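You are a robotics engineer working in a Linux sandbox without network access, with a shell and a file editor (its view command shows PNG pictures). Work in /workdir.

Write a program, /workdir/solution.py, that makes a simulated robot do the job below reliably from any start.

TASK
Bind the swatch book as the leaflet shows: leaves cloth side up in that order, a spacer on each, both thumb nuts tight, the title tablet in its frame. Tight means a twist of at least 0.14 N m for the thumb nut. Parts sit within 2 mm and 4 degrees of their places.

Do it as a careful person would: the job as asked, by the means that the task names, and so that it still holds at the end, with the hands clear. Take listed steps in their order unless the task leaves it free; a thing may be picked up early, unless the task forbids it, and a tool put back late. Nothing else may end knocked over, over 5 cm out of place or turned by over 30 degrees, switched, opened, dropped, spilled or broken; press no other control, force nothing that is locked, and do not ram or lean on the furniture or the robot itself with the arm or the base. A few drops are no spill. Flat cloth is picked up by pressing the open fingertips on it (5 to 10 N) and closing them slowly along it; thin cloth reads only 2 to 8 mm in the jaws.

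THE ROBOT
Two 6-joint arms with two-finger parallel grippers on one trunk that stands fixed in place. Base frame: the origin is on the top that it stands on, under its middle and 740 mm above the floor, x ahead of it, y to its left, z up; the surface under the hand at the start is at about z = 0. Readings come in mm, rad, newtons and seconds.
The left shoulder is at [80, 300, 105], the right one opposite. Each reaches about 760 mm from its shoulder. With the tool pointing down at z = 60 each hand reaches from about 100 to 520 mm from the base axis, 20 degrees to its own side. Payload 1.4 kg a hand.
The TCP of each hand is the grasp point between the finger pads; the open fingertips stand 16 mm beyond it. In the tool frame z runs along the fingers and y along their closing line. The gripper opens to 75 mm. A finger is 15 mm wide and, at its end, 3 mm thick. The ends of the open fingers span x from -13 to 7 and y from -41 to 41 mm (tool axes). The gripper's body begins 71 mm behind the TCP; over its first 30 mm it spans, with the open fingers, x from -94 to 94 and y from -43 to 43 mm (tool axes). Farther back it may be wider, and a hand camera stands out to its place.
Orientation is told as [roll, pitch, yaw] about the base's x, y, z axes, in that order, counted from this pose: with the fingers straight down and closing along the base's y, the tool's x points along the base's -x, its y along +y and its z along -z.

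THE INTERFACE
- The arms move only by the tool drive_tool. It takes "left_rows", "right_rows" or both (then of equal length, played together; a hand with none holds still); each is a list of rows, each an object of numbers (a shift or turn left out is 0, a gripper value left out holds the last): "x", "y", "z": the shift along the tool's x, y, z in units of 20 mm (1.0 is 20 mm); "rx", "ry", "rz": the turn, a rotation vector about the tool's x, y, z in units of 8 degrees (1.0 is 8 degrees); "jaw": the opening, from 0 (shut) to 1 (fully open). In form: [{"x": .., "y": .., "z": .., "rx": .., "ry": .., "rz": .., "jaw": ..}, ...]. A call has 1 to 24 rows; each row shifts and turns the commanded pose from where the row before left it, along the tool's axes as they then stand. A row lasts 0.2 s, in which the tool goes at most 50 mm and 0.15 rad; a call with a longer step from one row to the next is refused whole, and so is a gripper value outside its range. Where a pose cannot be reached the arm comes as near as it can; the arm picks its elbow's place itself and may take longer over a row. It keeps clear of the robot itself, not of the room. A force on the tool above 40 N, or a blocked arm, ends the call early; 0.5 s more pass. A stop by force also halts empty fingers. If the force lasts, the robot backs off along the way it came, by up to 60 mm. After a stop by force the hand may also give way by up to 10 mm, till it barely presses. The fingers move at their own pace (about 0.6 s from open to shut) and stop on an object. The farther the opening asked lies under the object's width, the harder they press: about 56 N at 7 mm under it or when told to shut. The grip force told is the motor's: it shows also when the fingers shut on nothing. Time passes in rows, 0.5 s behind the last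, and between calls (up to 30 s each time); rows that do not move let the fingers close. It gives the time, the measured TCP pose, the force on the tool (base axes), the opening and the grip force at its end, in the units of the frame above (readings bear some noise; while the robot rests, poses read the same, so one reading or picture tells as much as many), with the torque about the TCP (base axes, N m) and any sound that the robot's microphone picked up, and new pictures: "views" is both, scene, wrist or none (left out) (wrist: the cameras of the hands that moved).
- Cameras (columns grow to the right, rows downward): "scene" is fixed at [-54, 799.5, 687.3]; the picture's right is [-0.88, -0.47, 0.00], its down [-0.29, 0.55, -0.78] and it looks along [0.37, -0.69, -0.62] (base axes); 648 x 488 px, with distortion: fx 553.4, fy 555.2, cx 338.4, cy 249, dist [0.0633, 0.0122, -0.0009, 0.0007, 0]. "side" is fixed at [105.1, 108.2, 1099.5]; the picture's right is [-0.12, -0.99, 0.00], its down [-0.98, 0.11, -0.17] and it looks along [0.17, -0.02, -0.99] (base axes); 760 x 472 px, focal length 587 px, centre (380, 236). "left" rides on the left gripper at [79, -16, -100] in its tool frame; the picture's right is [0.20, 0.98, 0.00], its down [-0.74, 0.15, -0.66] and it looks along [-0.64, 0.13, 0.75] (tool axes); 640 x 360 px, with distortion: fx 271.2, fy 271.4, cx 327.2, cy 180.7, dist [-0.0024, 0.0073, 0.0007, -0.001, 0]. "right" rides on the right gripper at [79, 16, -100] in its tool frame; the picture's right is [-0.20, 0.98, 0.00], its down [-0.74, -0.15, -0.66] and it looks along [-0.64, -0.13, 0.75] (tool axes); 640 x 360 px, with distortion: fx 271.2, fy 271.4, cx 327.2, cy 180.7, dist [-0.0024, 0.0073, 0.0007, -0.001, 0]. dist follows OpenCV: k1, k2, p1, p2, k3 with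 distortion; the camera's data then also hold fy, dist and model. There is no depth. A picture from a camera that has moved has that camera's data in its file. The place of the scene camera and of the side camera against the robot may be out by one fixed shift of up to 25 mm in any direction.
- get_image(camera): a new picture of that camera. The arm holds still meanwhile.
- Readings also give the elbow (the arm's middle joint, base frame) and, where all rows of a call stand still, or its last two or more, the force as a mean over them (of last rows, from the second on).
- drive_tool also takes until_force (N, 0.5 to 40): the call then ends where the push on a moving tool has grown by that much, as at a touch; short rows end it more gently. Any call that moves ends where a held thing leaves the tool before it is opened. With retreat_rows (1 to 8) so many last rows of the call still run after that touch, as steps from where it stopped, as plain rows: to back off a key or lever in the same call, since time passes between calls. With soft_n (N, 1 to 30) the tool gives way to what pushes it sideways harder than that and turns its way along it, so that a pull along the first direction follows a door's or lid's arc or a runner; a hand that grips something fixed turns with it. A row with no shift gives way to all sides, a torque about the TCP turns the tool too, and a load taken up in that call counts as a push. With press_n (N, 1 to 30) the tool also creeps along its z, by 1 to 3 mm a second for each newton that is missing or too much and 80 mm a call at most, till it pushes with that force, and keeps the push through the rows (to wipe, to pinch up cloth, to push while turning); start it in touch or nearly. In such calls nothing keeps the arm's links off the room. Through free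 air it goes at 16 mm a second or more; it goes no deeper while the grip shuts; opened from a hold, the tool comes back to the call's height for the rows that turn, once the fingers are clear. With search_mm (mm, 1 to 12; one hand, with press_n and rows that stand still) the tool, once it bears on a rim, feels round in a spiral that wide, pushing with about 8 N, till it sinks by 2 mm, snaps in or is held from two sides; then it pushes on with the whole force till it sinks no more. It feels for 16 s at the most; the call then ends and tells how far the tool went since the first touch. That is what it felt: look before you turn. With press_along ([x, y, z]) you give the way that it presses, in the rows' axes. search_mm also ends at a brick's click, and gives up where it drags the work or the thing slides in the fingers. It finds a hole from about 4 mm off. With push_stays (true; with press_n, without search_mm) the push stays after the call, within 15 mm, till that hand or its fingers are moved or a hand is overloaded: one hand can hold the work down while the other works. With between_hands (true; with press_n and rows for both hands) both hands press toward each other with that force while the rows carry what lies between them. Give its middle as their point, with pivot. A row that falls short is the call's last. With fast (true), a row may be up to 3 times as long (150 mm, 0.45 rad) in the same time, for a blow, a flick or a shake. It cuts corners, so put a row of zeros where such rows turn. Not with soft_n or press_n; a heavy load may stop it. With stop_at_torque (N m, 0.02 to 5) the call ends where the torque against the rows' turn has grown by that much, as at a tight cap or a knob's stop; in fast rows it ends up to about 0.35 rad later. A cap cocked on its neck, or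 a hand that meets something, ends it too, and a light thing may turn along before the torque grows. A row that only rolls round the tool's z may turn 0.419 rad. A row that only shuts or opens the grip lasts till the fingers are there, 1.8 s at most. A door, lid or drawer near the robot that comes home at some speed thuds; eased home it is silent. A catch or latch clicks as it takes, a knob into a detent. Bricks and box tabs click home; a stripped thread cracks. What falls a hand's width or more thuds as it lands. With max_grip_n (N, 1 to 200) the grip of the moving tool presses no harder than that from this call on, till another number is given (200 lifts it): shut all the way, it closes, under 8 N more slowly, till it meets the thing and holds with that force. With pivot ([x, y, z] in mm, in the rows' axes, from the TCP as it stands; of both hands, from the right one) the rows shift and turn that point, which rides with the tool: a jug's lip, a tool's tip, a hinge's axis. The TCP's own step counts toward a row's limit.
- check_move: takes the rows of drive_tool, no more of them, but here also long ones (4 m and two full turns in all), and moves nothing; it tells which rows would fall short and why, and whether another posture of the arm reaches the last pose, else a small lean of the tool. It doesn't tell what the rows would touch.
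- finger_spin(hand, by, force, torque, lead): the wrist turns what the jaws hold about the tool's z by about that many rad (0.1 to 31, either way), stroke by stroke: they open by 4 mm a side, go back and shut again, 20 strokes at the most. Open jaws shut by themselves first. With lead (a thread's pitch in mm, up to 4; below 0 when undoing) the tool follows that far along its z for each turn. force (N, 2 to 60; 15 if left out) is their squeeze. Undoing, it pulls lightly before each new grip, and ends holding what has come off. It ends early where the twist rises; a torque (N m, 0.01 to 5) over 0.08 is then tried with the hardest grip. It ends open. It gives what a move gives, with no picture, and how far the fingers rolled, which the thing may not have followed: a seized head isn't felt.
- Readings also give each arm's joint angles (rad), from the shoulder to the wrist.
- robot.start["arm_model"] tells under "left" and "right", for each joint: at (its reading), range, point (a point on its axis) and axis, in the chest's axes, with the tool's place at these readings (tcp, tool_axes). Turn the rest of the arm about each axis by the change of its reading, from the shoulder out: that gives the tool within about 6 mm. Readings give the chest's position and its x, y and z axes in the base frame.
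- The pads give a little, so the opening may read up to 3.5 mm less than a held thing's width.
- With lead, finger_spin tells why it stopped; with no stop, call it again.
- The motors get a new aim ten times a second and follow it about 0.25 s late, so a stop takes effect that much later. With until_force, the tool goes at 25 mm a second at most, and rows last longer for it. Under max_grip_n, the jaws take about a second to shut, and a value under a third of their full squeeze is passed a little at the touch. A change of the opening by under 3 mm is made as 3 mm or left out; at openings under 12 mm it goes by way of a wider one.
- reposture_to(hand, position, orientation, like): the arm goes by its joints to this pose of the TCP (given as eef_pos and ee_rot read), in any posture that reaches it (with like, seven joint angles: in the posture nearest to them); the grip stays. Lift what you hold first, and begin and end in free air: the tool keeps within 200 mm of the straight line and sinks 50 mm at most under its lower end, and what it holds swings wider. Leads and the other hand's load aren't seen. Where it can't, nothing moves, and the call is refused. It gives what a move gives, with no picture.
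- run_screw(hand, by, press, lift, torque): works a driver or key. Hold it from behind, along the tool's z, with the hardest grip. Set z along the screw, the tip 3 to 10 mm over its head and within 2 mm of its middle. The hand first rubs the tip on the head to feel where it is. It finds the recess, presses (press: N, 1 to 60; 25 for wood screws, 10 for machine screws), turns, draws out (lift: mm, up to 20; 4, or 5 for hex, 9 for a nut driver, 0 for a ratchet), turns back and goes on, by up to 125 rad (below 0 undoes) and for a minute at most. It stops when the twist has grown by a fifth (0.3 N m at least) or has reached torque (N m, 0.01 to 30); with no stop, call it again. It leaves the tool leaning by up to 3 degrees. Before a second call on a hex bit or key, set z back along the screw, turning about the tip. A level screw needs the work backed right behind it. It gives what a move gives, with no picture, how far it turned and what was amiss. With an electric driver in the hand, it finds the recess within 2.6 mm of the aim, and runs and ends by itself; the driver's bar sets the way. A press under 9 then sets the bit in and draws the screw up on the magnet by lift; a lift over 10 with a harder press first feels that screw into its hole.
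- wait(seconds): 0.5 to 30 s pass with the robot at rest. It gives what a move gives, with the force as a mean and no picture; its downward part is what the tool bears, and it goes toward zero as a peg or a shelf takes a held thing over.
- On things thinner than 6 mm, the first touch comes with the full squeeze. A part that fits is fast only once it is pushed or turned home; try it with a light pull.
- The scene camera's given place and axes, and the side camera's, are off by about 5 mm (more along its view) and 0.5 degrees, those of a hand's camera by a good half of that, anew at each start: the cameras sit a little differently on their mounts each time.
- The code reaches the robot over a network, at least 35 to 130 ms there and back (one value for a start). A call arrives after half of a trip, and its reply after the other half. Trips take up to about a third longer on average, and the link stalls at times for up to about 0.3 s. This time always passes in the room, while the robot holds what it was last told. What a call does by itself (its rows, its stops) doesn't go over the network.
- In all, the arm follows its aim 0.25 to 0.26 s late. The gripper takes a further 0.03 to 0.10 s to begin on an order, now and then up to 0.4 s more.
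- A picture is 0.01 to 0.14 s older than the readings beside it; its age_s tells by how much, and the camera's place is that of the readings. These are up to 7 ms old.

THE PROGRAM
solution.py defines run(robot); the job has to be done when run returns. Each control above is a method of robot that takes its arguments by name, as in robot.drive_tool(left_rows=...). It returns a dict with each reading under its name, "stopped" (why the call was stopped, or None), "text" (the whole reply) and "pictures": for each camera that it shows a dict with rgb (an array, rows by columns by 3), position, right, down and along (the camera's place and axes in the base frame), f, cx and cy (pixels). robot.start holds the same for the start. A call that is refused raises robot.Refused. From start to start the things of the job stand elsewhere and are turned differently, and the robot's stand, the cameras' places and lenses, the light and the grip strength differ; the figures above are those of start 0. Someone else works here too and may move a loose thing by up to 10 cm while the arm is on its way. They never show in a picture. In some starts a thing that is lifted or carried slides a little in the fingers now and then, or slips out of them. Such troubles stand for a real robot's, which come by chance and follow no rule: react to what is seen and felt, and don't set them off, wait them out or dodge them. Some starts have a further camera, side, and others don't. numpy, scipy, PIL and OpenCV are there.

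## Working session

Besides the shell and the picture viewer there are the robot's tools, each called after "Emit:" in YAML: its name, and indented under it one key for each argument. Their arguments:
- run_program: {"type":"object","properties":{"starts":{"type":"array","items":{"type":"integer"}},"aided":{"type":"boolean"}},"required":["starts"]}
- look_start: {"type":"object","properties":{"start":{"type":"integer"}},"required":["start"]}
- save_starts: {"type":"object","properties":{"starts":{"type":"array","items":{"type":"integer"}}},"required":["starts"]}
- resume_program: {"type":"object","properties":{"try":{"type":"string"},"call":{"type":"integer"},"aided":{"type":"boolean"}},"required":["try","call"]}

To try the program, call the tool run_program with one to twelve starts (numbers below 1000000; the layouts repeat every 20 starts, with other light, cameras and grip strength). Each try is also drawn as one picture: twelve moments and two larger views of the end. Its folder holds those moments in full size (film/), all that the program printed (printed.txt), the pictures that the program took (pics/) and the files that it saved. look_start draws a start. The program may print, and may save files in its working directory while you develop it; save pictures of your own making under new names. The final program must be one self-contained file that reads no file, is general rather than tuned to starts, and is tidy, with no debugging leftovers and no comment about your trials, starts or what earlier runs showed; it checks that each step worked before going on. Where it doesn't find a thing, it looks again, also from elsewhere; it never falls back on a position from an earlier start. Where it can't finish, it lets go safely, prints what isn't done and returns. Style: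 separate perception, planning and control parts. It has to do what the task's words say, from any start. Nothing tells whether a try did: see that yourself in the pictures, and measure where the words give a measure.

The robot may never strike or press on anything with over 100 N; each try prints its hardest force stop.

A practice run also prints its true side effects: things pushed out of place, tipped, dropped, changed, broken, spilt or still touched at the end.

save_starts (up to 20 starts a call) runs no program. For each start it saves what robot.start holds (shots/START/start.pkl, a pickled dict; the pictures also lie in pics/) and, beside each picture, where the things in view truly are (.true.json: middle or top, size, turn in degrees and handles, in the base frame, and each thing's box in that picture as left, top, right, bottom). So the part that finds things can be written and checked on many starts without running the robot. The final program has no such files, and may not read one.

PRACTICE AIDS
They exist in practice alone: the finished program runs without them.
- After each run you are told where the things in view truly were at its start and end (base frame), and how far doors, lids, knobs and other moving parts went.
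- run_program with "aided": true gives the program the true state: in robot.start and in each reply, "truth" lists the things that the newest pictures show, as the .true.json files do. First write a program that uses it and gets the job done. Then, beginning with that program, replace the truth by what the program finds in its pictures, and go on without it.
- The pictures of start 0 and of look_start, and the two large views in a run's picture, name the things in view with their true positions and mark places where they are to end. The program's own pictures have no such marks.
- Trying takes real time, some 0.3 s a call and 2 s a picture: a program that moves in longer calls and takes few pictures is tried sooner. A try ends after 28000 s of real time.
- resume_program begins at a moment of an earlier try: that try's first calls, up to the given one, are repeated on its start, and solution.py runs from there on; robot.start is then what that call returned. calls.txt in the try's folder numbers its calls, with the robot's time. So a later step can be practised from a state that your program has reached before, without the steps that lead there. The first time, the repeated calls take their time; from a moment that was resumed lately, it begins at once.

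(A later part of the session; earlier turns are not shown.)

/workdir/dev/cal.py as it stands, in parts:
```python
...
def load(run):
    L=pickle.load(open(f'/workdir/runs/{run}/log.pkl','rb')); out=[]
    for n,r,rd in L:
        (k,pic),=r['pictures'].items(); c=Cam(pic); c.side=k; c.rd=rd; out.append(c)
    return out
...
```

```bash
cd /workdir && cat src/8_job.py && cat dev/logproxy.py && cat dev/ed.py
```

```text
# ======================================================================================================
# The job
# ======================================================================================================

CARRIES = 14  # for one part, those that fail included


class Job:
    def __init__(self, robot):
        self.arms = [Arm(robot, "left"), Arm(robot, "right")]
        self.scene = Scene()
        self.finder, self.planner = Finder(self.scene), Planner(self.scene, self.arms)
        self.handling = Handling(self.scene, self.planner, self.arms)
        self.failures = (Trouble, robot.Refused)

    def work(self):
        try:
            self.bind(self.survey())
            print("The book is bound.")
        except Exception as failure:  # whatever it is, the hands have to come clear
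            loose = [part.name for part in self.scene.parts if not part.fitted]
            print(f"Not done: {failure}. Still to be fitted: {', '.join(loose) or 'nothing'}.")
        self.finish()

    def bind(self, order):
        print(f"The leaflet's order is {', '.join(order)}.")
        handling, book, height = self.handling, self.scene.back_cover, BACK_COVER_TOP
        for name in [name for cloth in order for name in (f"{cloth} leaf", "spacer")]:
            height += self.mount(name, book, flat(z=height), handling.thread).thickness
        cover = self.mount("front cover", book, flat(z=height), handling.thread)
        for post in POSTS:
            self.mount("nut", book, flat(post, 0, height + cover.thickness), handling.screw)
        self.mount("tablet", cover, flat(FRAME_MIDDLE, 0, FRAME_FLOOR), functools.partial(handling.seat, cover=cover))

    def survey(self):
        """Finds the board with both arms, reads the leaflet and finds the parts; gives the order of the cloths."""
        pictures = []
        for arm in self.arms:
            arm.calibrate_mount()
            for tool in self.planner.table_views(arm, FIRST_VIEWS + FURTHER_VIEWS):
                self.handling.go_to_view(arm, tool)
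                if self.finder.find_book(arm):
                    break
            else:
                raise Trouble(f"the {arm.side} hand's camera does not find the back cover")
            pictures += [self.handling.view(arm, tool) for tool in self.planner.table_views(arm, FIRST_VIEWS)]
        for view in self.planner.leaflet_views():
            order = self.finder.read_leaflet(self.handling.view(*view))
            if order:
                self.search(lambda: all(part.found for part in self.scene.parts), pictures)
                return order
        raise Trouble("the leaflet can't be read")

    def search(self, is_done, pictures=()):
        """Looks for missing parts till is_done holds or no view is left: first where they were last seen, then
        closely where a picture hints at one, then all over the table."""
        pictures, visited = list(pictures), []
        unseen = FURTHER_VIEWS if pictures else FIRST_VIEWS + FURTHER_VIEWS
        general = [(arm, tool) for arm in self.arms for tool in self.planner.table_views(arm, unseen)]
        for part in self.scene.parts:
            if part.gone:
                views = self.planner.close_views(part.name, part.centre * (1, 1, 0))
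                near = [self.handling.view(*view) for view in views]
                self.finder.find_again(near, part)
                pictures, part.gone = pictures + near, False
        while True:
            hints = self.finder.find_parts(pictures)
            if is_done():
                return
            hints = [(name, point) for score, name, point in hints if score > (0.25 if general else 0.1)
                     and all(length(point - other) > 30 for other in visited)]
            if hints and len(visited) < 12:
                visited.append(hints[0][1])
                views = self.planner.close_views(*hints[0])
            elif general:
                views = [general.pop(0)]
            else:
                return
            pictures += [self.handling.view(*view) for view in views]

    def next_part(self, name, last):
        """The loose part of a name to go on with: the last one, or else the one nearest to the mounting arm. Parts that
        have gone are looked for first."""
        def loose():
            return [part for part in self.scene.parts if part.name == name and part.found and not part.fitted]

        gone = [part for part in self.scene.parts if part.gone]
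        if gone or not loose():
            self.search(lambda: loose() and all(part.found for part in gone))
        if not loose():
            self.search(loose)
        if not loose() and name == "nut":
            cover = next(part for part in self.scene.parts if part.kind == "front cover")
            nut = next(part for part in self.scene.parts if part.kind == "nut" and not part.found)
            self.handling.grope(self.arms[0], nut, cover)
            self.search(loose)
        if not loose():
            raise LookupError(f"no {name} is to be seen")
        return min(loose(), key=lambda part: (part is not last, length(part.centre - self.arms[0].foot)))

    def mount(self, name, base, offset, fit):
        """Brings a part of a name to its place on a base, and has it fitted there."""
        part = None
        for _ in range(CARRIES):
            try:
                for arm in self.arms:
                    self.handling.clear(arm)
                part, goal = self.next_part(name, part), base.pose @ offset
                if part.kind == "nut" or not lies_at(part, goal):
                    arm, grip, spot = self.planner.next_carry(part, goal)
                    self.handling.pick(arm, part, grip)
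                    if spot is not None:
                        self.handling.put_down(arm, spot)
                        continue
                    goal = self.planner.goal_for(part, goal, arm.grip, margin=0.0)
                    if goal is None:
                        raise Trouble(f"the {name} sits askew in the fingers")
                    fit(arm, goal)
                part.fitted = True
                return part
            except self.failures as failure:
                if part and part.fitted:
                    raise
                print(f"Trying again: {failure}.")
        raise Trouble(f"the {name} could not be fitted")

    def finish(self):
        for step, arm in itertools.product((self.handling.clear, self.handling.park), self.arms):
            try:
                step(arm)
            except self.failures as failure:
                print(f"The {arm.side} hand did not come clear: {failure}.")


def run(robot):
    Job(robot).work()
import pickle as _pk, time as _time, traceback as _tb, sys as _sys
np.set_printoptions(precision=2,suppress=True,linewidth=250)
_LOG=dict(n=0,k=-1,data=[],job=None)
class Proxy:
    def __init__(s,robot,n=0): s._r=robot; s.start=robot.start; _LOG['n']=n; s.Refused=robot.Refused; _LOG['truth']=robot.start.get('truth');_LOG['t']=robot.start['t']
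    def __getattr__(s,k):
        f=getattr(s._r,k)
        def call(**kw):
            _LOG['n']+=1; r=f(**kw);_LOG['t']=r.get('t',_LOG['t'])
            if r.get('stopped') and 'stop_at_torque' not in kw: print('   STOPPED',_LOG['n'],k,r['stopped'])
            if 'sound' in r.get('text',''): print('   SOUND',_LOG['n'],[l for l in r['text'].split('\n') if 'sound' in l])
            if r.get('truth'): _LOG['truth']=r['truth']
            if k=='get_image': _LOG['k']+=1
            return r
        return call
def tw(a,b): return twist_between(a,b)*[1,1,1,57.3,57.3,57.3]
def pz(p): return np.r_[p[:3,3],Rotation.from_matrix(p[:3,:3]).as_euler('xyz',degrees=True)].round(1)
def _things():
    T=_LOG.get('truth') or []
    return T.get('things',T) if isinstance(T,dict) else T
def _world():
    for t in _things():
        if t['name']=='binding board': _LOG['by']=t['centre'][1]
    b=_LOG['job'].scene.board
    return flat(330,_LOG['by']+57,0,-90*DEG)@inverse(b.pose) if 'by' in _LOG and b else None
def truth_of(body):
    W=_world()
    if W is None: return ''
    mid=carry(W,body.centre)
    T=[t for t in _things() if body.name.split()[0] in t['name'] and 'centre' in t]
    if not T: return 'no truth'
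    t=min(T,key=lambda t:length(np.array(t['centre'])-mid));return 'ERR %s yaw %.1f/%s tilt %.1f/%s'%((mid-t['centre']).round(1),heading(W@body.pose)/DEG,t['yaw'],tilt(body.pose)/DEG,t['tilt'])
def _wrap(cls,name,after):
    f=getattr(cls,name)
    def g(self,*a,**k): return after(f,self,*a,**k)
    setattr(cls,name,g)
def _note(sc,arm,pic):
    _LOG['data'].append(dict(n=_LOG['n'],k=_LOG['k'],side=arm.side,pose=pic.pose,mount=arm.mount,opening=arm.opening,bodies=[(b.name,b.pose,b.held) for b in sc.bodies],leaflet=sc.leaflet and sc.leaflet.pose))
def _look(f,self,arm,*a,**k):
    _LOG['fit']=None;before=arm.pose;g=arm.grip;was=[p for p in self.parts if p.found];t=_time.process_time();pic=f(self,arm,*a,**k);t=_time.process_time()-t
    fit=_LOG['fit'];n=sum(fit.count.values());sup=sum(fit.count[b]*fit.support[b] for b in fit.count)/max(n,1)
    print('  look',_LOG['n'],arm.side[0],pz(arm.pose)[:3].round(),'innov',tw(before,arm.pose).round(1),'n%d %.2f'%(n,sup),'t%.1f'%t,'F',arm.reply.get(arm.side+'_contact_force'),*['GONE '+p.name for p in was if not p.found])
    if arm.load: print('      load %.2f'%arm.load.support,pz(arm.load.pose),'dgrip',tw(g,arm.grip).round(1),'slide %.1f'%arm.load.slide if arm.load.kind=='nut' else '',truth_of(arm.load))
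    _note(self,arm,pic);return pic
_wrap(Scene,'look',_look)
def _sc(f,self,*a,**k):
    r=f(self,*a,**k);_LOG['fit']=_LOG.get('fit') or r;_LOG['wide']=r;return r
_wrap(Scene,'fit_camera',_sc)
def _doubt(f,self):
    print('  DOUBT %.2f'%_LOG['fit'].share);_LOG['fit']=_LOG['wide'];f(self)
_wrap(Calibration,'doubt',_doubt)
for _n in ('bind','survey'):
    def _tr(f,self,*a):
        try: return f(self,*a)
        except Exception: _tb.print_exc(file=_sys.stdout);raise
    _wrap(Job,_n,_tr)
def _measure(f,self,pic,body,*a,**k):
    b=body.pose;r=f(self,pic,body,*a,**k);print('      measure',body.name,'%.2f'%body.support,pz(body.pose),'d',tw(b,body.pose).round(1),truth_of(body));return r
_wrap(Scene,'measure',_measure)
def _enter(f,self,part,place):
    f(self,part,place);print('    FOUND',part.name,pz(part.pose),truth_of(part))
_wrap(Scene,'enter',_enter)
def _find(f,self,pics):
    t=_time.process_time();h=f(self,pics);print('  find_parts',len(pics),'t%.1f'%(_time.process_time()-t),'missing',[p.name for p in self.scene.parts if not p.found],'hints',[(round(float(s),2),n,p.round().tolist()) for s,n,p in h[:5]]);return h
_wrap(Finder,'find_parts',_find)
def _book(f,self,arm):
    r=f(self,arm);print('  find_book',_LOG['n'],arm.side,r,pz(self.scene.board.pose) if r else '');return r
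_wrap(Finder,'find_book',_book)
def _leaflet(f,self,pic):
    r=f(self,pic);print('  leaflet',r,pz(self.scene.leaflet.pose) if r else '');return r
_wrap(Finder,'read_leaflet',_leaflet)
def _jaws(f,self,*a,**k):
    r=f(self,*a,**k)
    if a[0]==0 or len(a)>1: print('      jaws',_LOG['n'],self.opening,self.reply[self.side+'_grasp_force'])
    return r
_wrap(Arm,'set_jaws',_jaws)
def _home(f,self,target,*a,**k):
    n=_LOG['n'];f(self,target,*a,**k);print('      home_in',_LOG['n'],'tries',_LOG['n']-n,tw(target,self.pose))
_wrap(Arm,'home_in',_home)
def _roll(f,self,angle,*a,**k):
    j=self.joints[5];r=f(self,angle,*a,**k)
    if angle>0: print('      roll',_LOG['n'],'%.2f'%angle,'%.2f->%.2f'%(j,self.joints[5]),r,pz(self.pose)[:3],'F',self.reply[self.side+'_contact_force'],'T',self.reply[self.side+'_ft_torque'][2])
    return r
_wrap(Arm,'roll',_roll);_wrap(Arm,'stroke',_roll)
def _twist(f,self):
    r=f(self);print('      twist %.3f'%r);return r
_wrap(Arm,'twist',_twist)
def _serr(f,self,tablet,goal):
    r=f(self,tablet,goal);print('      SEATED',_LOG['n'],r,tw(goal,tablet.pose),[(t['centre'],t['yaw'],t['tilt']) for t in _things() if 'tablet' in t['name'] or 'front' in t['name']]);return r
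_wrap(Handling,'is_seated',_serr)
def _stir(f,self,*a,**k):
    print(_LOG['n'],'== nudge',a[1:]);return f(self,*a,**k)
_wrap(Handling,'nudge',_stir)
for _n in ('pick','put_down','thread','screw','seat'):
    def _step(f,self,arm,*a,_n=_n,**k):
        part=arm.load or a[0]
        print(_LOG['n'],'==',_n,arm.side,part.name,'t',_LOG['t'],pz(part.pose) if _n=='pick' else pz(a[0]),('tool '+str(pz(part.pose@inverse(a[1])))) if _n=='pick' else '');return f(self,arm,*a,**k)
    _wrap(Handling,_n,_step)
def _press(f,self,arm,top,aside,depth):
    r=f(self,arm,top,aside,depth);print('      PRESS',_LOG['n'],arm.load.name,aside,pz(r),'tool xy',(inverse(arm.holding(top))@arm.pose)[:2,3].round(1),[t['centre'] for t in _things() if arm.load.kind=='nut' and 'nut' in t['name'] and t['centre'][2]>50]);return r
_wrap(Handling,'press',_press)
def save_state():
    job=_LOG['job'];keep=[(a.robot,a.reply) for a in job.arms],job.failures,job.finder.__dict__.pop('fits',None),job.finder.__dict__.pop('trials',None)
    for a in job.arms: a.robot=None;a.reply={k:v for k,v in a.reply.items() if k not in('pictures',)}
    job.failures=None
    _pk.dump((_LOG['n'],_LOG.get('by'),job),open('state_%04d.pkl'%_LOG['n'],'wb'))
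    for a,(r,p) in zip(job.arms,keep[0]): a.robot=r;a.reply=p
    job.failures=keep[1]
    _pk.dump(_LOG['data'],open('data.pkl','wb'))
def _next(f,self,name,*a):
    save_state();print(_LOG['n'],'#### next',name,'t',_LOG['t'],'cpu %.0f'%_time.process_time());return f(self,name,*a)
_wrap(Job,'next_part',_next)
def _mount(f,self,name,*a):
    self.cursor+=1
    if self.cursor<=len(self.pile): return self.pile[self.cursor-1]
    r=f(self,name,*a);self.pile.append(r);return r
_wrap(Job,'mount',_mount)
def _survey(f,self):
    self.cursor=0;self.order=self.order or f(self);return self.order
_wrap(Job,'survey',_survey)
def _init(f,self,*a):
    _LOG['job']=self;self.pile=[];self.order=None;f(self,*a)
_wrap(Job,'__init__',_init)
import types as _ty
_m=_sys.modules['sol']=_ty.ModuleType('sol')
for _k,_v in list(globals().items()):
    if isinstance(_v,type) and _v.__module__==__name__: _v.__module__='sol';setattr(_m,_k,_v)
def resume(robot,path):
    n,by,job=_pk.load(open(path,'rb'));robot=Proxy(robot,n);_LOG['job']=job
    if by is not None: _LOG['by']=by
    for a in job.arms: a.robot=robot
    job.failures=(Trouble,robot.Refused)
    sc=job.scene;sc.back_cover.shape=back_cover_shape();sc.fixtures[0].shape=Scene().fixtures[0].shape
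    for p,q in zip(sc.parts,Scene().parts): p.shape,p.skeleton,p.middle=q.shape,q.skeleton,q.middle
    return job
_run=run
def run(robot):
    import io,contextlib
    out=open('log.txt','w',buffering=1)
    with contextlib.redirect_stdout(out):
        try:
            if 'STATE' in globals():
                job=resume(robot,STATE);EXPERIMENT(job) if 'EXPERIMENT' in globals() else job.work()
            else: _run(Proxy(robot))
        except Exception: _tb.print_exc(file=out)
        finally: _pk.dump(_LOG['data'],open('data.pkl','wb'))
        print('END',_LOG['n'],'t',_LOG['t'],'cpu %.0f'%_time.process_time())
    L=open('log.txt').read().split('\n')
    print('\n'.join([l[:110] for l in L if l.startswith(('Trying','The ','Not done','END','Traceback','A thumb')) or 'Error' in l][-8:]))
def _follow(f,self,*a):
    b=self.board.pose;r=f(self,*a);print('  FOLLOW',_LOG['n'],r,tw(b,self.board.pose));return r
_wrap(Scene,'follow_board',_follow)
def sub(path, old, new, cnt=1):
    path='/workdir/'+path;s=open(path).read(); assert s.count(old)>=1,(path,old); open(path,'w').write(s.replace(old,new,cnt))
def between(path,a,b,new):
    path='/workdir/'+path;s=open(path).read();i=s.index(a);j=s.index(b,i) if b else len(s);open(path,'w').write(s[:i]+new+s[j:])
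G,SH,E,S,F,K,P,A,H,J=['src/'+n+'.py' for n in '0_geometry 1_shapes 2_edges 3a_scene 3b_finder 4_kinematics 5_planner 6_arm 7_handling 8_job'.split()]
```

```bash
cd /workdir && cat src/6_arm.py src/3a_scene.py src/0_geometry.py
```

```text
# ======================================================================================================
# Control: one arm
# ======================================================================================================

STILL = {"x": 0.0}


def camera_pose(data):
    axes = np.stack([data["right"], data["down"], data["along"]], axis=1)
    return pose(Rotation.from_matrix(axes).as_matrix(), data["position"])


def row_between(start, end):
    step = inverse(start) @ end
    values = np.r_[step[:3, 3] / 20, turn_vector(step[:3, :3]) / (8 * DEG)]
    return dict(zip(("x", "y", "z", "rx", "ry", "rz"), values.tolist()))


def rows_along(poses, pace):
    """Rows through these poses, each at most pace mm long."""
    rows = []
    for start, end in zip(poses, poses[1:]):
        twist = twist_between(start, end)
        count = int(max(length(twist[:3]) / pace, length(twist[3:]) / min(0.13, pace / 100))) + 1
        steps = [nudged(start, twist * k / count) for k in range(count + 1)]
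        rows += [row_between(a, b) for a, b in zip(steps, steps[1:])]
    return rows


def roll_rows(angle, pace):
    count = int(abs(angle) / pace) + 1
    return [{"rz": float(angle / count / (8 * DEG))}] * count


class Arm:
    """An arm with its gripper and camera. Its poses are true ones, as far as the calibration knows."""

    def __init__(self, robot, side):
        self.robot, self.side = robot, side
        self.chain = Chain(robot.start["arm_model"][side], np.array(robot.start["chest position"]))
        self.calibration = Calibration(self.chain)
        self.load, self.grip = None, None  # the held body and its pose in the tool's frame
        self.bite = 0.0  # the opening at which the jaws took it
        self.note(robot.start)
        self.mount = self.told_mount = inverse(self.read_pose) @ camera_pose(robot.start["pictures"][side])

    def note(self, reply):
        """Takes in the readings of a reply."""
        reading = {key[len(self.side) + 1:]: value for key, value in reply.items() if key.startswith(self.side)}
        self.reply = reply
        self.opening, self.joints = reading["gripper_width"], np.array(reading["joint angles"])[JOINTS]
        rotation = Rotation.from_euler("xyz", reading["ee_rot"]).as_matrix() @ FINGERS_DOWN
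        self.note_pose(pose(rotation, reading["eef_pos"]))

    def note_pose(self, read_pose):
        joints = self.chain.solve(read_pose, self.joints)
        self.read_pose, self.joints = read_pose, self.joints if joints is None else joints
        if self.load:
            self.load.pose = self.pose @ self.grip

    @property
    def pose(self):
        return self.calibration.tool(self.joints)

    @property
    def foot(self):
        return self.chain.points[0] + self.calibration.state[6:9]

    def bearing(self, point):
        return np.arctan2(*(point - self.foot)[1::-1])

    def reaches(self, target, margin=0.06):
        joints = self.calibration.joints_for(target)
        return joints is not None and self.chain.margin(joints) > margin

    def joints_for(self, target):
        """Joint angles for a pose, or for one close to it if it lies just beyond a joint's limit."""
        joints = self.calibration.joints_for(target)
        if joints is None or self.chain.margin(joints) < -0.15:
            raise Trouble(f"the {self.side} arm does not reach {target[:3, 3].round()}")
        return np.clip(joints, *(self.chain.limits + (0.01, -0.01)).T)

    def miss(self, target):
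        """How far the tool is from a pose: the larger of mm and degrees."""
        error = twist_between(self.pose, target)
        return max(length(error[:3]), length(error[3:]) / DEG)

    def drive(self, rows, **options):
        """Plays rows; tells whether they ran to their end."""
        for first in range(0, len(rows), 24):
            self.note(self.robot.drive_tool(**{self.side + "_rows": rows[first:first + 24]}, **options))
            if self.load and self.opening < self.bite - 6:
                raise Lost(self.forget_load(), "slipped out of the fingers")
            if self.reply["stopped"]:
                return False
        return True

    def follow(self, targets, pace):
        """Goes straight from pose to pose."""
        goals = [self.chain.forward(self.joints_for(target))[0] for target in targets]
        return self.drive(rows_along([self.read_pose] + goals, pace) + [STILL])

    def move(self, target, pace=25.0):
        return self.follow([target], pace)

    def lowest(self, tool):
        """The least height of fingertips and load at a pose."""
        points = [(x, y, FINGERTIP) for x in (-13, 7) for y in (-41, 41)]
        points = np.vstack([points, carry(self.grip, self.load.skeleton)]) if self.load else points
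        return carry(tool, points)[:, 2].min()

    def lifted(self, tool, height):
        """A pose, raised till fingertips and load are above a height."""
        return shifted(tool, UP * max(0.0, height - self.lowest(tool)))

    def raised(self, joints, height):
        """Joint angles with the shoulder turned up till fingertips and load are above a height."""
        joints = joints.copy()
        while self.lowest(self.calibration.tool(joints)) < height - 2 and joints[1] > self.chain.limits[1, 0] + 0.02:
            joints[1] -= 0.01
        return joints

    def swing(self, goal, height):
        """Goes to joint angles by turning all joints evenly, above a height."""
        count = int(np.abs(goal - self.joints).max() / 0.07) + 1
        steps = np.linspace(self.joints, goal, count + 1)[1:]
        path = [self.chain.forward(self.raised(joints, height))[0] for joints in steps]
        return self.drive(rows_along([self.read_pose] + path, 45.0))

    def settle(self, target, tolerance=1.0, tries=4):
        """Moves to a pose and corrects what the soft joints leave over."""
        for _ in range(tries):
            error = twist_between(self.pose, target)
            if max(length(error[:2]), abs(error[2]) / 2, length(error[3:]) / DEG) < tolerance:
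                break
            self.move(target)

    def home_in(self, target, tolerances=np.inf):
        """Corrects the aim by ever smaller shares of what is left, as each stop scatters a little, and goes on till
        one of them falls within tolerances along the tool's axes."""
        for count, share in enumerate([1.0, 0.7, 0.5] + [0.4] * 24):
            if count > 3 and np.all(np.abs(carry(inverse(target), self.pose[:3, 3])) < tolerances):
                break
            self.move(nudged(self.pose, share * twist_between(self.pose, target)), 8)

    def shift(self, vector, pace=15.0):
        """Shifts the command, whether or not the hand can follow."""
        return self.move(shifted(self.pose, vector), pace)

    def set_jaws(self, opening, force=200):
        self.drive([{"jaw": float(np.clip(opening / FULL_OPENING, 0, 1))}], max_grip_n=force)

    def roll(self, angle, pace=0.4):
        """Turns the wrist alone, clockwise as seen from behind the fingers."""
        return self.drive(roll_rows(angle, pace))

    def stroke(self, angle):
        """Rolls while bearing down a little, so as not to lift the work; tells whether it ran free."""
        return self.drive([{"z": 0.15}] + roll_rows(angle, 0.4), stop_at_torque=0.12)

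    def twist(self):
        """The steady torque against a clockwise turn of fingers that point down, the wrist's friction included."""
        self.drive([STILL] * 6)
        readings = [self.reply[self.side + "_ft_torque"][2]]
        for _ in range(2):
            self.drive([STILL] * 3)
            readings.append(self.reply[self.side + "_ft_torque"][2])
        return np.mean(readings)

    def hold(self, part):
        self.load, self.grip, self.bite = part, inverse(self.pose) @ part.pose, self.opening
        self.grip = shifted(self.grip, (0, -carry(self.grip, part.middle)[1], 0))  # the jaws centre it
        part.held = True

    def holding(self, place, height=0.0):
        """The pose at which the tool holds its load at a height over a place."""
        return shifted(place, UP * height) @ inverse(self.grip)

    def forget_load(self):
        part, self.load = self.load, None
        part.held = False
        return part

    def snapshot(self):
        data = self.robot.get_image(camera=self.side)["pictures"][self.side]
        self.note_pose(camera_pose(data) @ inverse(self.told_mount))
        return data

    def calibrate_mount(self):
        """Finds how the camera sits from the fingers that it sees."""
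        covariance = np.diag(np.r_[[3.5] * 3, [0.3 * DEG] * 3] ** 2)
        for opening in (30, FULL_OPENING):
            self.set_jaws(opening)
            picture = Picture(self.snapshot(), self.mount)
            picture.covered[int(picture.centre[1] + 0.33 * picture.focal[1]):] = 1
            hand = Body("hand", hand_shape(self.opening), np.eye(4))
            fit = Fit([picture], covariance, [hand])
            fit.search_camera([hand])
            fit.refine()
            self.mount, covariance = picture.pose, fit.covariance + 0.01 * covariance


# ======================================================================================================
# Perception: the scene
# ======================================================================================================

SEEN = 0.5  # the share of a body's edges that has to show
CLOSE, FAR = 270.0, 480.0  # distances from the camera
SLID = 2.8  # a nut that is this far from its place in the fingers has slid
LEVEL_AXES = np.eye(3)[:2]

# Slacks
NEAR = ((3.0, 3.0, 0.05), (0.05, 0.05, 2.5))
ASKEW = ((4.0, 4.0, 4.0), (6.0, 4.0, 3.5))
GRIPPED = ((0.6, 0.4, 0.6), (0.6, 0.5, 0.5))
SLIPPED = ((4.0, 1.0, 3.0), (3.0, 7.0, 2.0))


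@functools.lru_cache(maxsize=None)
def hand_model(opening):
    return Body("hand", hand_shape(opening), np.eye(4))


class Scene:
    """What is known of the things on the table. The binding board anchors it."""

    def __init__(self):
        self.board = self.back_cover = self.leaflet = None
        self.parts = [Part("leaf", cloth) for cloth in CLOTHS]
        self.parts += [Part(kind) for kind in ["front cover"] + ["spacer"] * len(CLOTHS) + ["tablet", "nut", "nut"]]
        self.fixtures = [Body("trunk", [Cylinder(0, 60, (0, 300), "finger")], np.eye(4))]
        self.entered = set()

    def anchor(self, book):
        self.board = Body("board", board_shape(), book)
        self.back_cover = Body("back cover", back_cover_shape(), shifted(book, UP * BOARD_TOP),
                               ((0.3, 0.3, 0.05), (0.05, 0.05, 0.15)))
        for part in self.parts:
            part.pose = book

    @property
    def bodies(self):
        return [self.board, self.back_cover] + [part for part in self.parts if part.found]

    def enter(self, part, place):
        """Notes where a part lies, and the riser under it if it is first seen on one."""
        if part.kind in ("spacer", "tablet") and place[:3, 0] @ part.pose[:3, 0] < 0:  # both its ends look alike
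            place = place @ flat(yaw=np.pi)
        part.pose, part.found, part.gone = place, True, False
        if part not in self.entered and abs(place[2, 3] - RISER_TOP) < 1 and self.level_under(part, place) == BOARD_TOP:
            self.fixtures.append(Body("riser", riser_shape(part.kind), place))
        self.entered.add(part)

    def over_board(self, points, inset=0.0):
        x, y, _ = np.moveaxis(carry(inverse(self.board.pose), points), -1, 0)
        return np.min([x - BOARD_X[0], BOARD_X[1] - x, y - BOARD_Y[0], BOARD_Y[1] - y], axis=0) > inset

    def floor(self, point):
        return BOARD_TOP * self.over_board(point)

    def level_under(self, part, place):
        """The height of the highest other thing under a part's middle."""
        others = [body for body in self.bodies if body is not part and not body.held]
        foot = carry(place, part.middle) * (1, 1, 0)
        way = cast_rays(others, foot + UP * 1000, foot[None])[0][0]
        return round(max(0.0, 1000 * (1 - way)), 1)

    def glance(self, arm):
        """A picture with the camera's place as the arm knows it, and the covariance of that."""
        data = arm.snapshot()
        camera, covariance = arm.calibration.expect(arm.joints, arm.mount)
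        picture = Picture(data, camera)
        picture.cover(hand_model(round(arm.opening)).at(camera @ inverse(arm.mount)), 3)
        return picture, covariance

    def fit_camera(self, picture, covariance):
        """Fits the camera of a copy of a picture to the things that lie still."""
        poses = {body: body.pose for body in self.bodies}
        landmarks = [body for body in poses if not body.held]
        fit = Fit([copy.copy(picture)], covariance, landmarks, self.bodies)
        fit.search_camera(landmarks)
        if np.trace(covariance[:3, :3]) > 25 or np.trace(covariance[3:, 3:]) > DEG ** 2:
            fit.search_camera(landmarks, 0.3)
        fit.refine()
        for body, place in poses.items():
            body.pose = place
        return fit

    def look(self, arm):
        """Takes a picture, fixes the camera's place from it, measures what the arm holds and notes what has gone."""
        picture, covariance = self.glance(arm)
        if arm.load:
            arm.load.pose = picture.pose @ inverse(arm.mount) @ arm.grip
            self.measure_load(picture, arm.load, arm.pose[:3, 2])
            arm.grip = arm.mount @ inverse(picture.pose) @ arm.load.pose
        fit = self.fit_camera(picture, covariance)
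        if fit.share < 0.35 and fit.total > 300 and self.follow_board(picture, covariance):
            if arm.load:
                raise Trouble("the board has been moved")
            fit = self.fit_camera(picture, covariance)
        if fit.share < 0.8:  # the arm may be farther off than it usually is
            wider = self.fit_camera(picture, covariance + Calibration.DOUBT)
            if wider.share > max(fit.share + 0.08, 0.65) and wider.total > 100:
                arm.calibration.doubt()
                fit = wider
        if fit.share > 0.45:
            picture = fit.picture
            arm.calibration.learn(arm.joints, arm.mount, picture.pose, fit.covariance)
            for part in self.parts:
                hardly_shows = fit.count.get(part, 0) > 25 and fit.support[part] < 0.2
                if hardly_shows and not part.fitted and picture.shows_well(part, 380):
                    part.lose()
        if arm.load:
            arm.load.pose = picture.pose @ inverse(arm.mount) @ arm.grip
        return picture

    def follow_board(self, picture, covariance):
        """Tells whether a picture shows the board off its place, and then moves it there with all that lies on it."""
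        trial, fits = copy.copy(picture), []
        for shift in itertools.product(range(-90, 91, 30), repeat=2):
            trial.pose = flat(*shift) @ picture.pose
            fits.append(self.fit_camera(trial, covariance + spread(np.eye(4), (10, 10, 0), (0, 0, 2))))
        fit = max(fits, key=lambda other: other.share * (other.total > 300))
        if fit.share < 0.58 or fit.total <= 300:
            return False
        place = picture.pose @ inverse(fit.picture.pose) @ self.board.pose
        motion = flat(*place[:2, 3], 0, heading(place)) @ inverse(self.board.pose)
        risers = [body for body in self.fixtures if body.name == "riser"]
        for body in [body for body in self.bodies + risers if self.over_board(body.centre)]:
            body.pose = motion @ body.pose
        return True

    def try_pose(self, pictures, body, place, slack):
        """Fits one body from a guess; gives the share of its edges that then show, and its pose."""
        trial = body.at(place)
        trial.slack = slack
        fit = Fit(pictures, np.eye(6) * 1e-10, [trial], [other for other in self.bodies if other is not body] + [trial])
        fit.search_body(trial)
        fit.refine()
        return fit.support[trial] * min(1.0, fit.count[trial] / 25), trial.pose

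    def silhouette(self, picture, nut):
        near = [body for body in self.bodies if length(body.centre - nut.centre) < 200]
        return Silhouette(picture, nut.centre, [body for body in near if body.shape is not nut.shape])

    def trace(self, pictures, nut, axes):
        """Shifts a nut along some axes till it covers the brass in the pictures; gives how well, and its pose."""
        for _ in range(5):
            silhouettes = [self.silhouette(picture, nut) for picture in pictures]
            slopes = np.vstack([silhouette.project(nut.centre + axes).T for silhouette in silhouettes])
            misses = np.concatenate([silhouette.miss(nut) for silhouette in silhouettes])
            nut = nut.at(shifted(nut.pose, np.linalg.lstsq(slopes, misses, rcond=None)[0] @ axes))
        overlap = np.mean([silhouette.overlap(nut) for silhouette in silhouettes])
        return (1.5 * overlap - 0.5) * (np.abs(misses).mean() < 1.5), nut.pose

    def measure_nut(self, picture, nut, downward):
        """A held nut's distance from the camera hardly shows. A small offset is taken to lie across the line of
        sight, a large one to be a slide down the fingers."""
        sight = unit(nut.centre - picture.eye)
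        nut.support, place = self.trace([picture], nut, unit(downward - sight * (downward @ sight))[None])
        nut.slide = length(place[:3, 3] - nut.position) * (nut.support > SEEN)
        if nut.slide > SLID:
            nut.pose = self.trace([picture], nut, downward[None])[1]
        elif nut.support > 0.87:
            nut.pose = place

    def measure_load(self, picture, load, downward):
        if load.kind == "nut":
            return self.measure_nut(picture, load, downward)
        firm, slipped = (self.try_pose([picture], load, load.pose, slack) for slack in (GRIPPED, SLIPPED))
        load.support, place = slipped if slipped[0] > firm[0] + 0.1 else firm
        if load.support > SEEN:
            load.pose = place

    def measure(self, pictures, body, slack=NEAR):
        """Updates a body's pose if it shows near it."""
        body.support, place = self.trace(pictures, body, LEVEL_AXES) if body.name == "nut" else (0.0, None)
        if body.support <= SEEN:
            body.support, place = self.try_pose(pictures, body, body.pose, slack)
        if body.support > SEEN:
            body.pose = place
        return body.support > SEEN
"""Binds the swatch book: leaves and spacers in the leaflet's order, front cover, thumb nuts, title tablet.

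Perception fits edge models of the parts to the pictures of the hand cameras; every fit also tells where the
camera truly is, which calibrates the arms. Planning chooses grips, views and hand-over spots. Control moves
the arms and checks each step. Lengths are in mm and angles in rad; poses are 4 x 4 matrices.
"""
import copy
import functools
import itertools

import cv2
import numpy as np
from scipy.ndimage import binary_closing, binary_dilation, binary_fill_holes, binary_opening, gaussian_filter1d
from scipy.spatial import ConvexHull
from scipy.spatial.transform import Rotation


class Trouble(Exception):
    """A step did not work."""


class Lost(Trouble):
    """A part is not where it was thought to be."""

    def __init__(self, part, why):
        super().__init__(f"the {part.name} {why}")
        part.lose()


# ======================================================================================================
# Geometry
# ======================================================================================================

DEG = np.pi / 180
UP = np.array([0.0, 0.0, 1.0])
FINGERS_DOWN = np.diag([-1.0, 1.0, -1.0])


def pose(rotation=np.eye(3), position=(0, 0, 0)):
    matrix = np.eye(4)
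    matrix[:3, :3], matrix[:3, 3] = rotation, position
    return matrix


def turn(vector):
    return cv2.Rodrigues(np.array(vector, float))[0]


def turn_vector(rotation):
    return Rotation.from_matrix(rotation).as_rotvec()


def flat(x=0.0, y=0.0, z=0.0, yaw=0.0):
    """The pose of something that lies level."""
    return pose(turn(UP * yaw), (x, y, z))


def tool_pose(position, yaw, lean=0.0):
    """Fingers down, the camera looking along yaw; lean swings the fingertips that way."""
    return pose(turn(UP * yaw) @ turn([0, -lean, 0]) @ FINGERS_DOWN, position)


def inverse(frame):
    return pose(frame[:3, :3].T, -frame[:3, :3].T @ frame[:3, 3])


def carry(frame, points):
    return np.asarray(points, float) @ frame[:3, :3].T + frame[:3, 3]


def shifted(frame, shift):
    return pose(frame[:3, :3], frame[:3, 3] + shift)


def nudged(frame, twist):
    """The frame shifted by twist[:3] and turned about its own origin by twist[3:], both in outer axes."""
    return pose(turn(twist[3:]) @ frame[:3, :3], frame[:3, 3] + twist[:3])


def twist_between(start, end):
    return np.r_[end[:3, 3] - start[:3, 3], turn_vector(end[:3, :3] @ start[:3, :3].T)]


def heading(frame):
    return np.arctan2(frame[1, 0], frame[0, 0])


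def tool_yaw(tool):
    return np.arctan2(-tool[0, 1], tool[1, 1])


def tilt(frame):
    return np.arccos(np.clip(frame[2, 2], -1, 1))


def wrapped(angle):
    return (angle + np.pi) % (2 * np.pi) - np.pi


def length(vectors):
    return np.linalg.norm(vectors, axis=-1)


def unit(vectors):
    return vectors / np.maximum(length(vectors), 1e-9)[..., None]


def spread(frame, shifts, degrees):
    """The covariance, in outer axes, of a twist with these deviations along the frame's own axes."""
    axes = np.kron(np.eye(2), frame[:3, :3])
    return axes @ np.diag(np.r_[shifts, np.multiply(degrees, DEG)] ** 2) @ axes.T
```

```bash
cd /workdir && cat dev/x6.py dev/y2.py; python dev/x6.py 042 | head -80
```

```text
import re,glob,sys,numpy as np
num=lambda s:np.array([float(x) for x in re.findall(r'-?\d+\.?\d*',s)])
for f in sorted(sum([glob.glob(f'/workdir/runs/{a}_*/log.txt') for a in sys.argv[1:]],[])):
    for l in open(f):
        if '== screw' in l: print('\n'+f[14:-8],end=' ')
        m=re.search(r'load .*ERR (\[.*?\]).*tilt \S+/(\d+)',l)
        if m: e,t=num(m[1]),m[2]
        m=re.search(r'home_in.*(\[.*?\])',l)
        if m: h=num(m[1])[2]
        m=re.search(r'PRESS (\d+) nut (\(.*?\)) (\[.*?\]) tool xy (\[.*?\]) (.*)',l)
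        if m: print('|',m[1],'h%.1f'%h,'z%.1f'%num(m[3])[2],'xy%.1f,%.1f'%tuple(num(m[4])),'Z%d'%(num(m[5])[2] if len(m[5])>3 else 0),'T'+t,end=' ')
import re,glob,sys,numpy as np
np.set_printoptions(precision=1,suppress=True,linewidth=200)
num=lambda s:np.array([float(x) for x in re.findall(r'-?\d+\.?\d*',s)])
R=[]
for f in sorted(sum([glob.glob(f'/workdir/runs/{a}_*/log.txt') for a in sys.argv[1:]],[])):
    if '033_start108' in f: continue
    which=0
    for l in open(f):
        if 'A thumb' in l: which+=1
        if '== screw' in l: k=0;goal=num(l[l.index('['):]);dg=np.zeros(3)
        m=re.search(r'load (\S+) .*dgrip (\[.*?\]).*ERR (\[.*?\]).*tilt \S+/(\d+)',l)
        if m: e,t=num(m[3]),int(m[4]);sup=float(m[1])
        m=re.search(r'home_in.*(\[.*?\])',l)
        if m: h=num(m[1]);e0=e
        m=re.search(r'PRESS (\d+) nut (\(.*?\)) (\[.*?\]) tool xy (\[.*?\]) (.*)',l)
        if m:
            a=np.arctan2(goal[1]-300,goal[0]-80);X=-np.array([np.cos(a),np.sin(a)]);Y=np.array([-np.sin(a),np.cos(a)])
            pre=num(m[2])+[h[:2]@X,h[:2]@Y];Z=num(m[5])[2] if len(m[5])>3 else 0
            R.append((k,which,*pre,*num(m[4]),num(m[3])[2],Z,t,e0[:2]@X,e0[:2]@Y,h[2],int(m[1]),int(f[23:-8])));k+=1
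R=np.array(R)
G=R[R[:,0]==0];print('gauge drift',(G[:,4:6]-G[:,2:4]).mean(0),(G[:,4:6]-G[:,2:4]).std(0),'pre sd',G[:,2:4].std(0))
for w in (0,1):
    g=G[G[:,1]==w];print('nut',w,'gauge z',g[:,6].mean().round(2),g[:,6].std().round(2),'err',g[:,9:11].mean(0),g[:,9:11].std(0))
P=R[(R[:,0]>0)&(R[:,0]<4)]
print('k which pre_x pre_y post_x post_y z Z T errx erry hz call start')
for r in P[np.argsort(P[:,2])]: print(' '.join('%5.1f'%v for v in r[:12]),int(r[12]),int(r[13]),'' if r[7]==55 or (r[7]==56 and r[8]<3) else '  <-- tilt' if r[8]>3 else '  <-- top')

042_start200 | 516 h-0.9 z-0.2 xy-5.1,-0.5 Z57 T0 | 523 h-0.9 z-1.3 xy0.2,-0.4 Z55 T0 
042_start200 | 720 h-1.8 z-0.7 xy-4.2,0.6 Z57 T0 | 727 h0.5 z-1.4 xy-0.1,-0.7 Z55 T0 
042_start202 | 506 h-0.4 z-0.2 xy-5.8,0.6 Z57 T1 | 513 h1.1 z-1.4 xy-1.3,0.5 Z55 T0 
042_start202 | 686 h-0.6 z-2.8 xy-6.1,0.4 Z57 T1 | 693 h-0.4 z-1.4 xy-0.3,0.0 Z55 T0 
042_start203 | 567 h-1.0 z-0.1 xy-5.0,-0.2 Z57 T0 | 574 h1.4 z0.2 xy-1.1,0.5 Z57 T1 | 581 h0.1 z0.6 xy-1.9,0.4 Z57 T7 | 588 h-0.8 z-0.7 xy-0.3,-0.4 Z55 T0 
042_start203 | 779 h-0.6 z-1.2 xy-5.1,0.5 Z57 T0 | 786 h-0.2 z-1.4 xy-0.3,-0.1 Z55 T0 
042_start205 | 526 h-0.2 z-2.1 xy-5.2,0.4 Z57 T1 | 533 h0.5 z-1.3 xy-0.2,-0.2 Z55 T0 
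042_start205 | 670 h-0.9 z-1.5 xy-5.4,-0.2 Z57 T0 | 677 h-0.0 z-1.2 xy-0.6,-0.5 Z56 T1 
042_start207 | 541 h0.4 z-1.2 xy-6.5,0.2 Z57 T0 | 548 h0.5 z-1.5 xy0.1,0.2 Z55 T0 
042_start207 | 749 h-0.7 z-3.6 xy-1.5,-0.0 Z55 T0 | 756 h-0.5 z0.0 xy1.2,-0.1 Z55 T0 | 763 h0.8 z1.1 xy-2.2,0.3 Z57 T1 | 770 h-1.2 z0.1 xy1.8,-0.3 Z55 T0 | 777 h0.5 z0.3 xy1.2,-0.4 Z55 T1 | 784 h0.6 z1.3 xy-0.1,0.8 Z57 T1 | 791 h-1.3 z0.1 xy1.7,-0.1 Z55 T0 | 798 h2.8 z-0.4 xy2.0,-0.3 Z55 T0 | 805 h-0.5 z-0.3 xy1.8,-0.4 Z55 T0 | 812 h0.6 z0.7 xy-1.6,0.2 Z57 T1 | 819 h0.4 z0.8 xy-0.4,-1.5 Z57 T1 
042_start207 | 861 h-0.6 z-2.3 xy-4.4,0.2 Z57 T1 | 868 h-0.4 z0.9 xy0.6,0.0 Z58 T1 | 875 h0.5 z0.6 xy-1.4,0.1 Z59 T2 | 882 h-0.9 z0.1 xy0.0,-0.9 Z59 T5 | 889 h0.1 z0.2 xy0.6,-0.3 Z59 T5 | 896 h-0.3 z-0.2 xy4.0,-1.7 Z58 T2 
042_start209 | 558 h-0.8 z-0.5 xy-5.9,-0.0 Z57 T0 | 565 h-0.2 z-1.4 xy0.6,-0.0 Z55 T0 
042_start209 | 758 h0.2 z-1.6 xy-5.5,0.1 Z57 T0 | 765 h-0.1 z-1.1 xy-0.1,-0.4 Z56 T1 
042_start210 | 511 h0.5 z-0.7 xy-5.7,-0.3 Z57 T0 | 518 h0.4 z-1.7 xy-0.3,0.2 Z55 T0 
042_start210 | 689 h0.0 z-1.4 xy-4.4,1.1 Z57 T0 | 696 h-0.3 z0.1 xy-1.0,0.4 Z57 T1 | 703 h1.8 z0.4 xy-1.9,0.7 Z57 T2 | 710 h0.3 z-0.2 xy0.4,-0.4 Z56 T6 | 717 h-0.3 z-0.2 xy0.6,-0.1 Z56 T6 | 724 h-0.4 z0.7 xy-0.2,1.1 Z57 T6 | 731 h-0.1 z1.2 xy-2.2,0.1 Z57 T1 | 738 h-1.8 z0.2 xy1.2,-0.4 Z55 T1 | 745 h0.2 z1.2 xy-1.7,0.1 Z57 T1 | 752 h-0.3 z1.5 xy-0.4,0.7 Z57 T7 | 759 h1.2 z2.0 xy-1.4,-1.1 Z57 T8 
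042_start210 | 800 h-0.5 z-0.9 xy-5.0,0.3 Z57 T1 | 807 h0.4 z-1.2 xy0.5,-0.7 Z55 T0 
042_start214 | 547 h-0.9 z-0.7 xy-4.7,0.4 Z57 T1 | 554 h0.5 z-1.4 xy0.4,-0.3 Z55 T0 
042_start214 | 713 h-0.0 z0.1 xy-5.1,-0.8 Z57 T1 | 720 h-1.8 z-0.9 xy-1.0,-0.7 Z56 T6 
042_start217 | 549 h-0.4 z-0.8 xy-5.9,0.8 Z57 T0 | 556 h0.1 z-1.5 xy0.2,-0.2 Z55 T0 
042_start217 | 718 h-1.7 z-3.7 xy-4.4,-0.3 Z57 T1 | 725 h0.3 z0.0 xy-0.2,-0.0 Z56 T5 | 732 h0.6 z0.8 xy-2.0,0.6 Z57 T5 | 739 h-1.2 z0.1 xy0.1,-0.5 Z56 T1 | 746 h0.2 z-0.6 xy-0.3,0.0 Z55 T0 | 753 h-0.4 z-0.6 xy0.6,0.2 Z55 T0 | 760 h0.4 z0.7 xy-1.9,0.2 Z57 T0 | 767 h-0.7 z0.0 xy1.0,0.3 Z56 T7 | 774 h0.9 z0.1 xy-2.4,-0.2 Z56 T7 | 781 h-0.0 z0.9 xy-1.4,0.8 Z58 T15 | 788 h-0.6 z0.5 xy-0.5,-1.1 Z58 T14 
042_start217 | 830 h-0.6 z-1.7 xy-5.9,0.6 Z57 T1 | 837 h-0.3 z-0.8 xy0.1,-0.1 Z56 T1 
042_start218 | 573 h-0.9 z-1.4 xy-4.0,-0.8 Z57 T0 | 580 h0.6 z-0.2 xy-0.7,0.4 Z57 T4 | 587 h0.1 z-0.1 xy-1.6,0.5 Z57 T6 | 594 h-0.7 z0.2 xy1.0,-0.9 Z57 T5 | 601 h-0.8 z0.1 xy-0.4,0.5 Z57 T5 | 608 h0.0 z0.1 xy0.3,0.5 Z57 T6 | 615 h1.4 z-0.5 xy-3.6,-0.3 Z57 T5 | 622 h-0.6 z-1.4 xy2.3,0.1 Z56 T6 
042_start218 | 812 h0.2 z-2.6 xy-6.4,1.2 Z57 T0 | 819 h-0.2 z-1.0 xy-0.2,-0.8 Z56 T1 
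042_start228 | 537 h-0.5 z-0.3 xy-5.2,0.1 Z57 T1 | 544 h0.3 z-1.5 xy-0.5,-0.6 Z55 T0 
042_start228 | 696 h0.5 z-1.2 xy-6.6,0.6 Z57 T0 | 703 h-0.1 z-0.9 xy-0.6,-0.3 Z56 T0 
042_start231 | 518 h-0.1 z0.5 xy-4.0,-0.7 Z57 T0 | 525 h0.1 z-1.3 xy-0.3,-0.6 Z55 T0 
042_start231 | 725 h-0.2 z-0.5 xy-6.2,0.3 Z57 T0 | 732 h1.1 z-1.6 xy0.0,-0.6 Z55 T0 
```

```bash
cd /workdir && grep -h " roll [0-9]* 1.00" runs/042_*/log.txt | awk '{print $4}' | tr '\n' ' '; echo; grep -n "limits" src/4_kinematics.py; grep -n "def goal_for" -A28 src/5_planner.py; python - <<'E'
import pickle
s=pickle.load(open('/workdir/shots/0/start.pkl','rb'))
print([j['range'] for j in s['arm_model']['left']['joints']] if 'joints' in s['arm_model']['left'] else s['arm_model']['left'].keys())
E
```

```text
-0.01->-0.89 -0.01->-0.90 0.01->-0.87 0.01->-0.87 0.01->-0.87 0.01->-0.89 -0.03->-0.91 -0.04->-0.92 -0.04->-0.93 -0.00->-0.89 -0.01->-0.90 0.00->-0.88 0.00->-0.89 -0.03->-0.92 -0.04->-0.93 0.07->-0.82 0.06->-0.83 0.01->-0.88 0.01->-0.89 0.04->-0.84 0.03->-0.85 -0.02->-0.92 -0.02->-0.92 
14:        self.home, self.limits = np.array(model["at"])[JOINTS], np.array(model["range"])[JOINTS]
30:        """Joint angles for a pose, regardless of their limits, or None."""
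46:        """How far the joints are from their limits."""
47:        return min((joints - self.limits[:, 0]).min(), (self.limits[:, 1] - joints).min())
254:    def goal_for(self, part, goal, grip, margin=0.06):
255-        """The goal, for a nut turned to suit the wrist, if the mounting arm reaches it with this grip; or None."""
256-        arm = self.arms[0]
257-        if part.kind == "nut":
258-            goal = flat(*goal[:3, 3], arm.bearing(goal[:3, 3]) - tool_yaw(inverse(grip)))
259-        place = self.release_place(part, goal, grip)
260-        tool = place @ inverse(grip)
261-        over = shifted(tool, UP * (TRAVEL_HEIGHT + 3 - place[2, 3]))
262-        return goal if arm.reaches(tool, margin) and arm.reaches(over, margin - 0.04) else None
263-
264-    def grips_along(self, arm, cover):
265-        """Free places for a nut along the cover's middle line, each with the tool's pose that would take it."""
266-        nuts = [part for part in self.scene.parts if part.kind == "nut" and part.fitted]
267-        for station in range(-30, 150, 14):
268-            place = cover.pose @ flat(station, 0, cover.thickness)
269-            tool = place @ tool_at_tips(UP * 4.5, 0, 0)
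270-            if arm.reaches(tool) and all(length(place[:3, 3] - nut.position) > 20 for nut in nuts):
271-                yield place, tool
272-
273-    def straddle(self, place, yaw):
274-        """An arm and its pose with the fingertips just over the tablet at a place, turned by a yaw against it."""
275-        for lean in (0, 12, 24):
276-            for arm in sorted(self.arms, key=lambda other: length(place[:3, 3] - other.foot)):
277-                for half in (0, np.pi):
278-                    tool = place @ tool_at_tips(UP * (TABLET[2] + 1.5), yaw + half, lean * DEG)
279-                    if arm.reaches(tool, 0.15) and arm.reaches(shifted(tool, UP * 30)):
280-                        return arm, tool
281-        raise Trouble("the frame is out of reach")
dict_keys(['at', 'range', 'point', 'axis', 'slides', 'tcp', 'tool_axes'])
```

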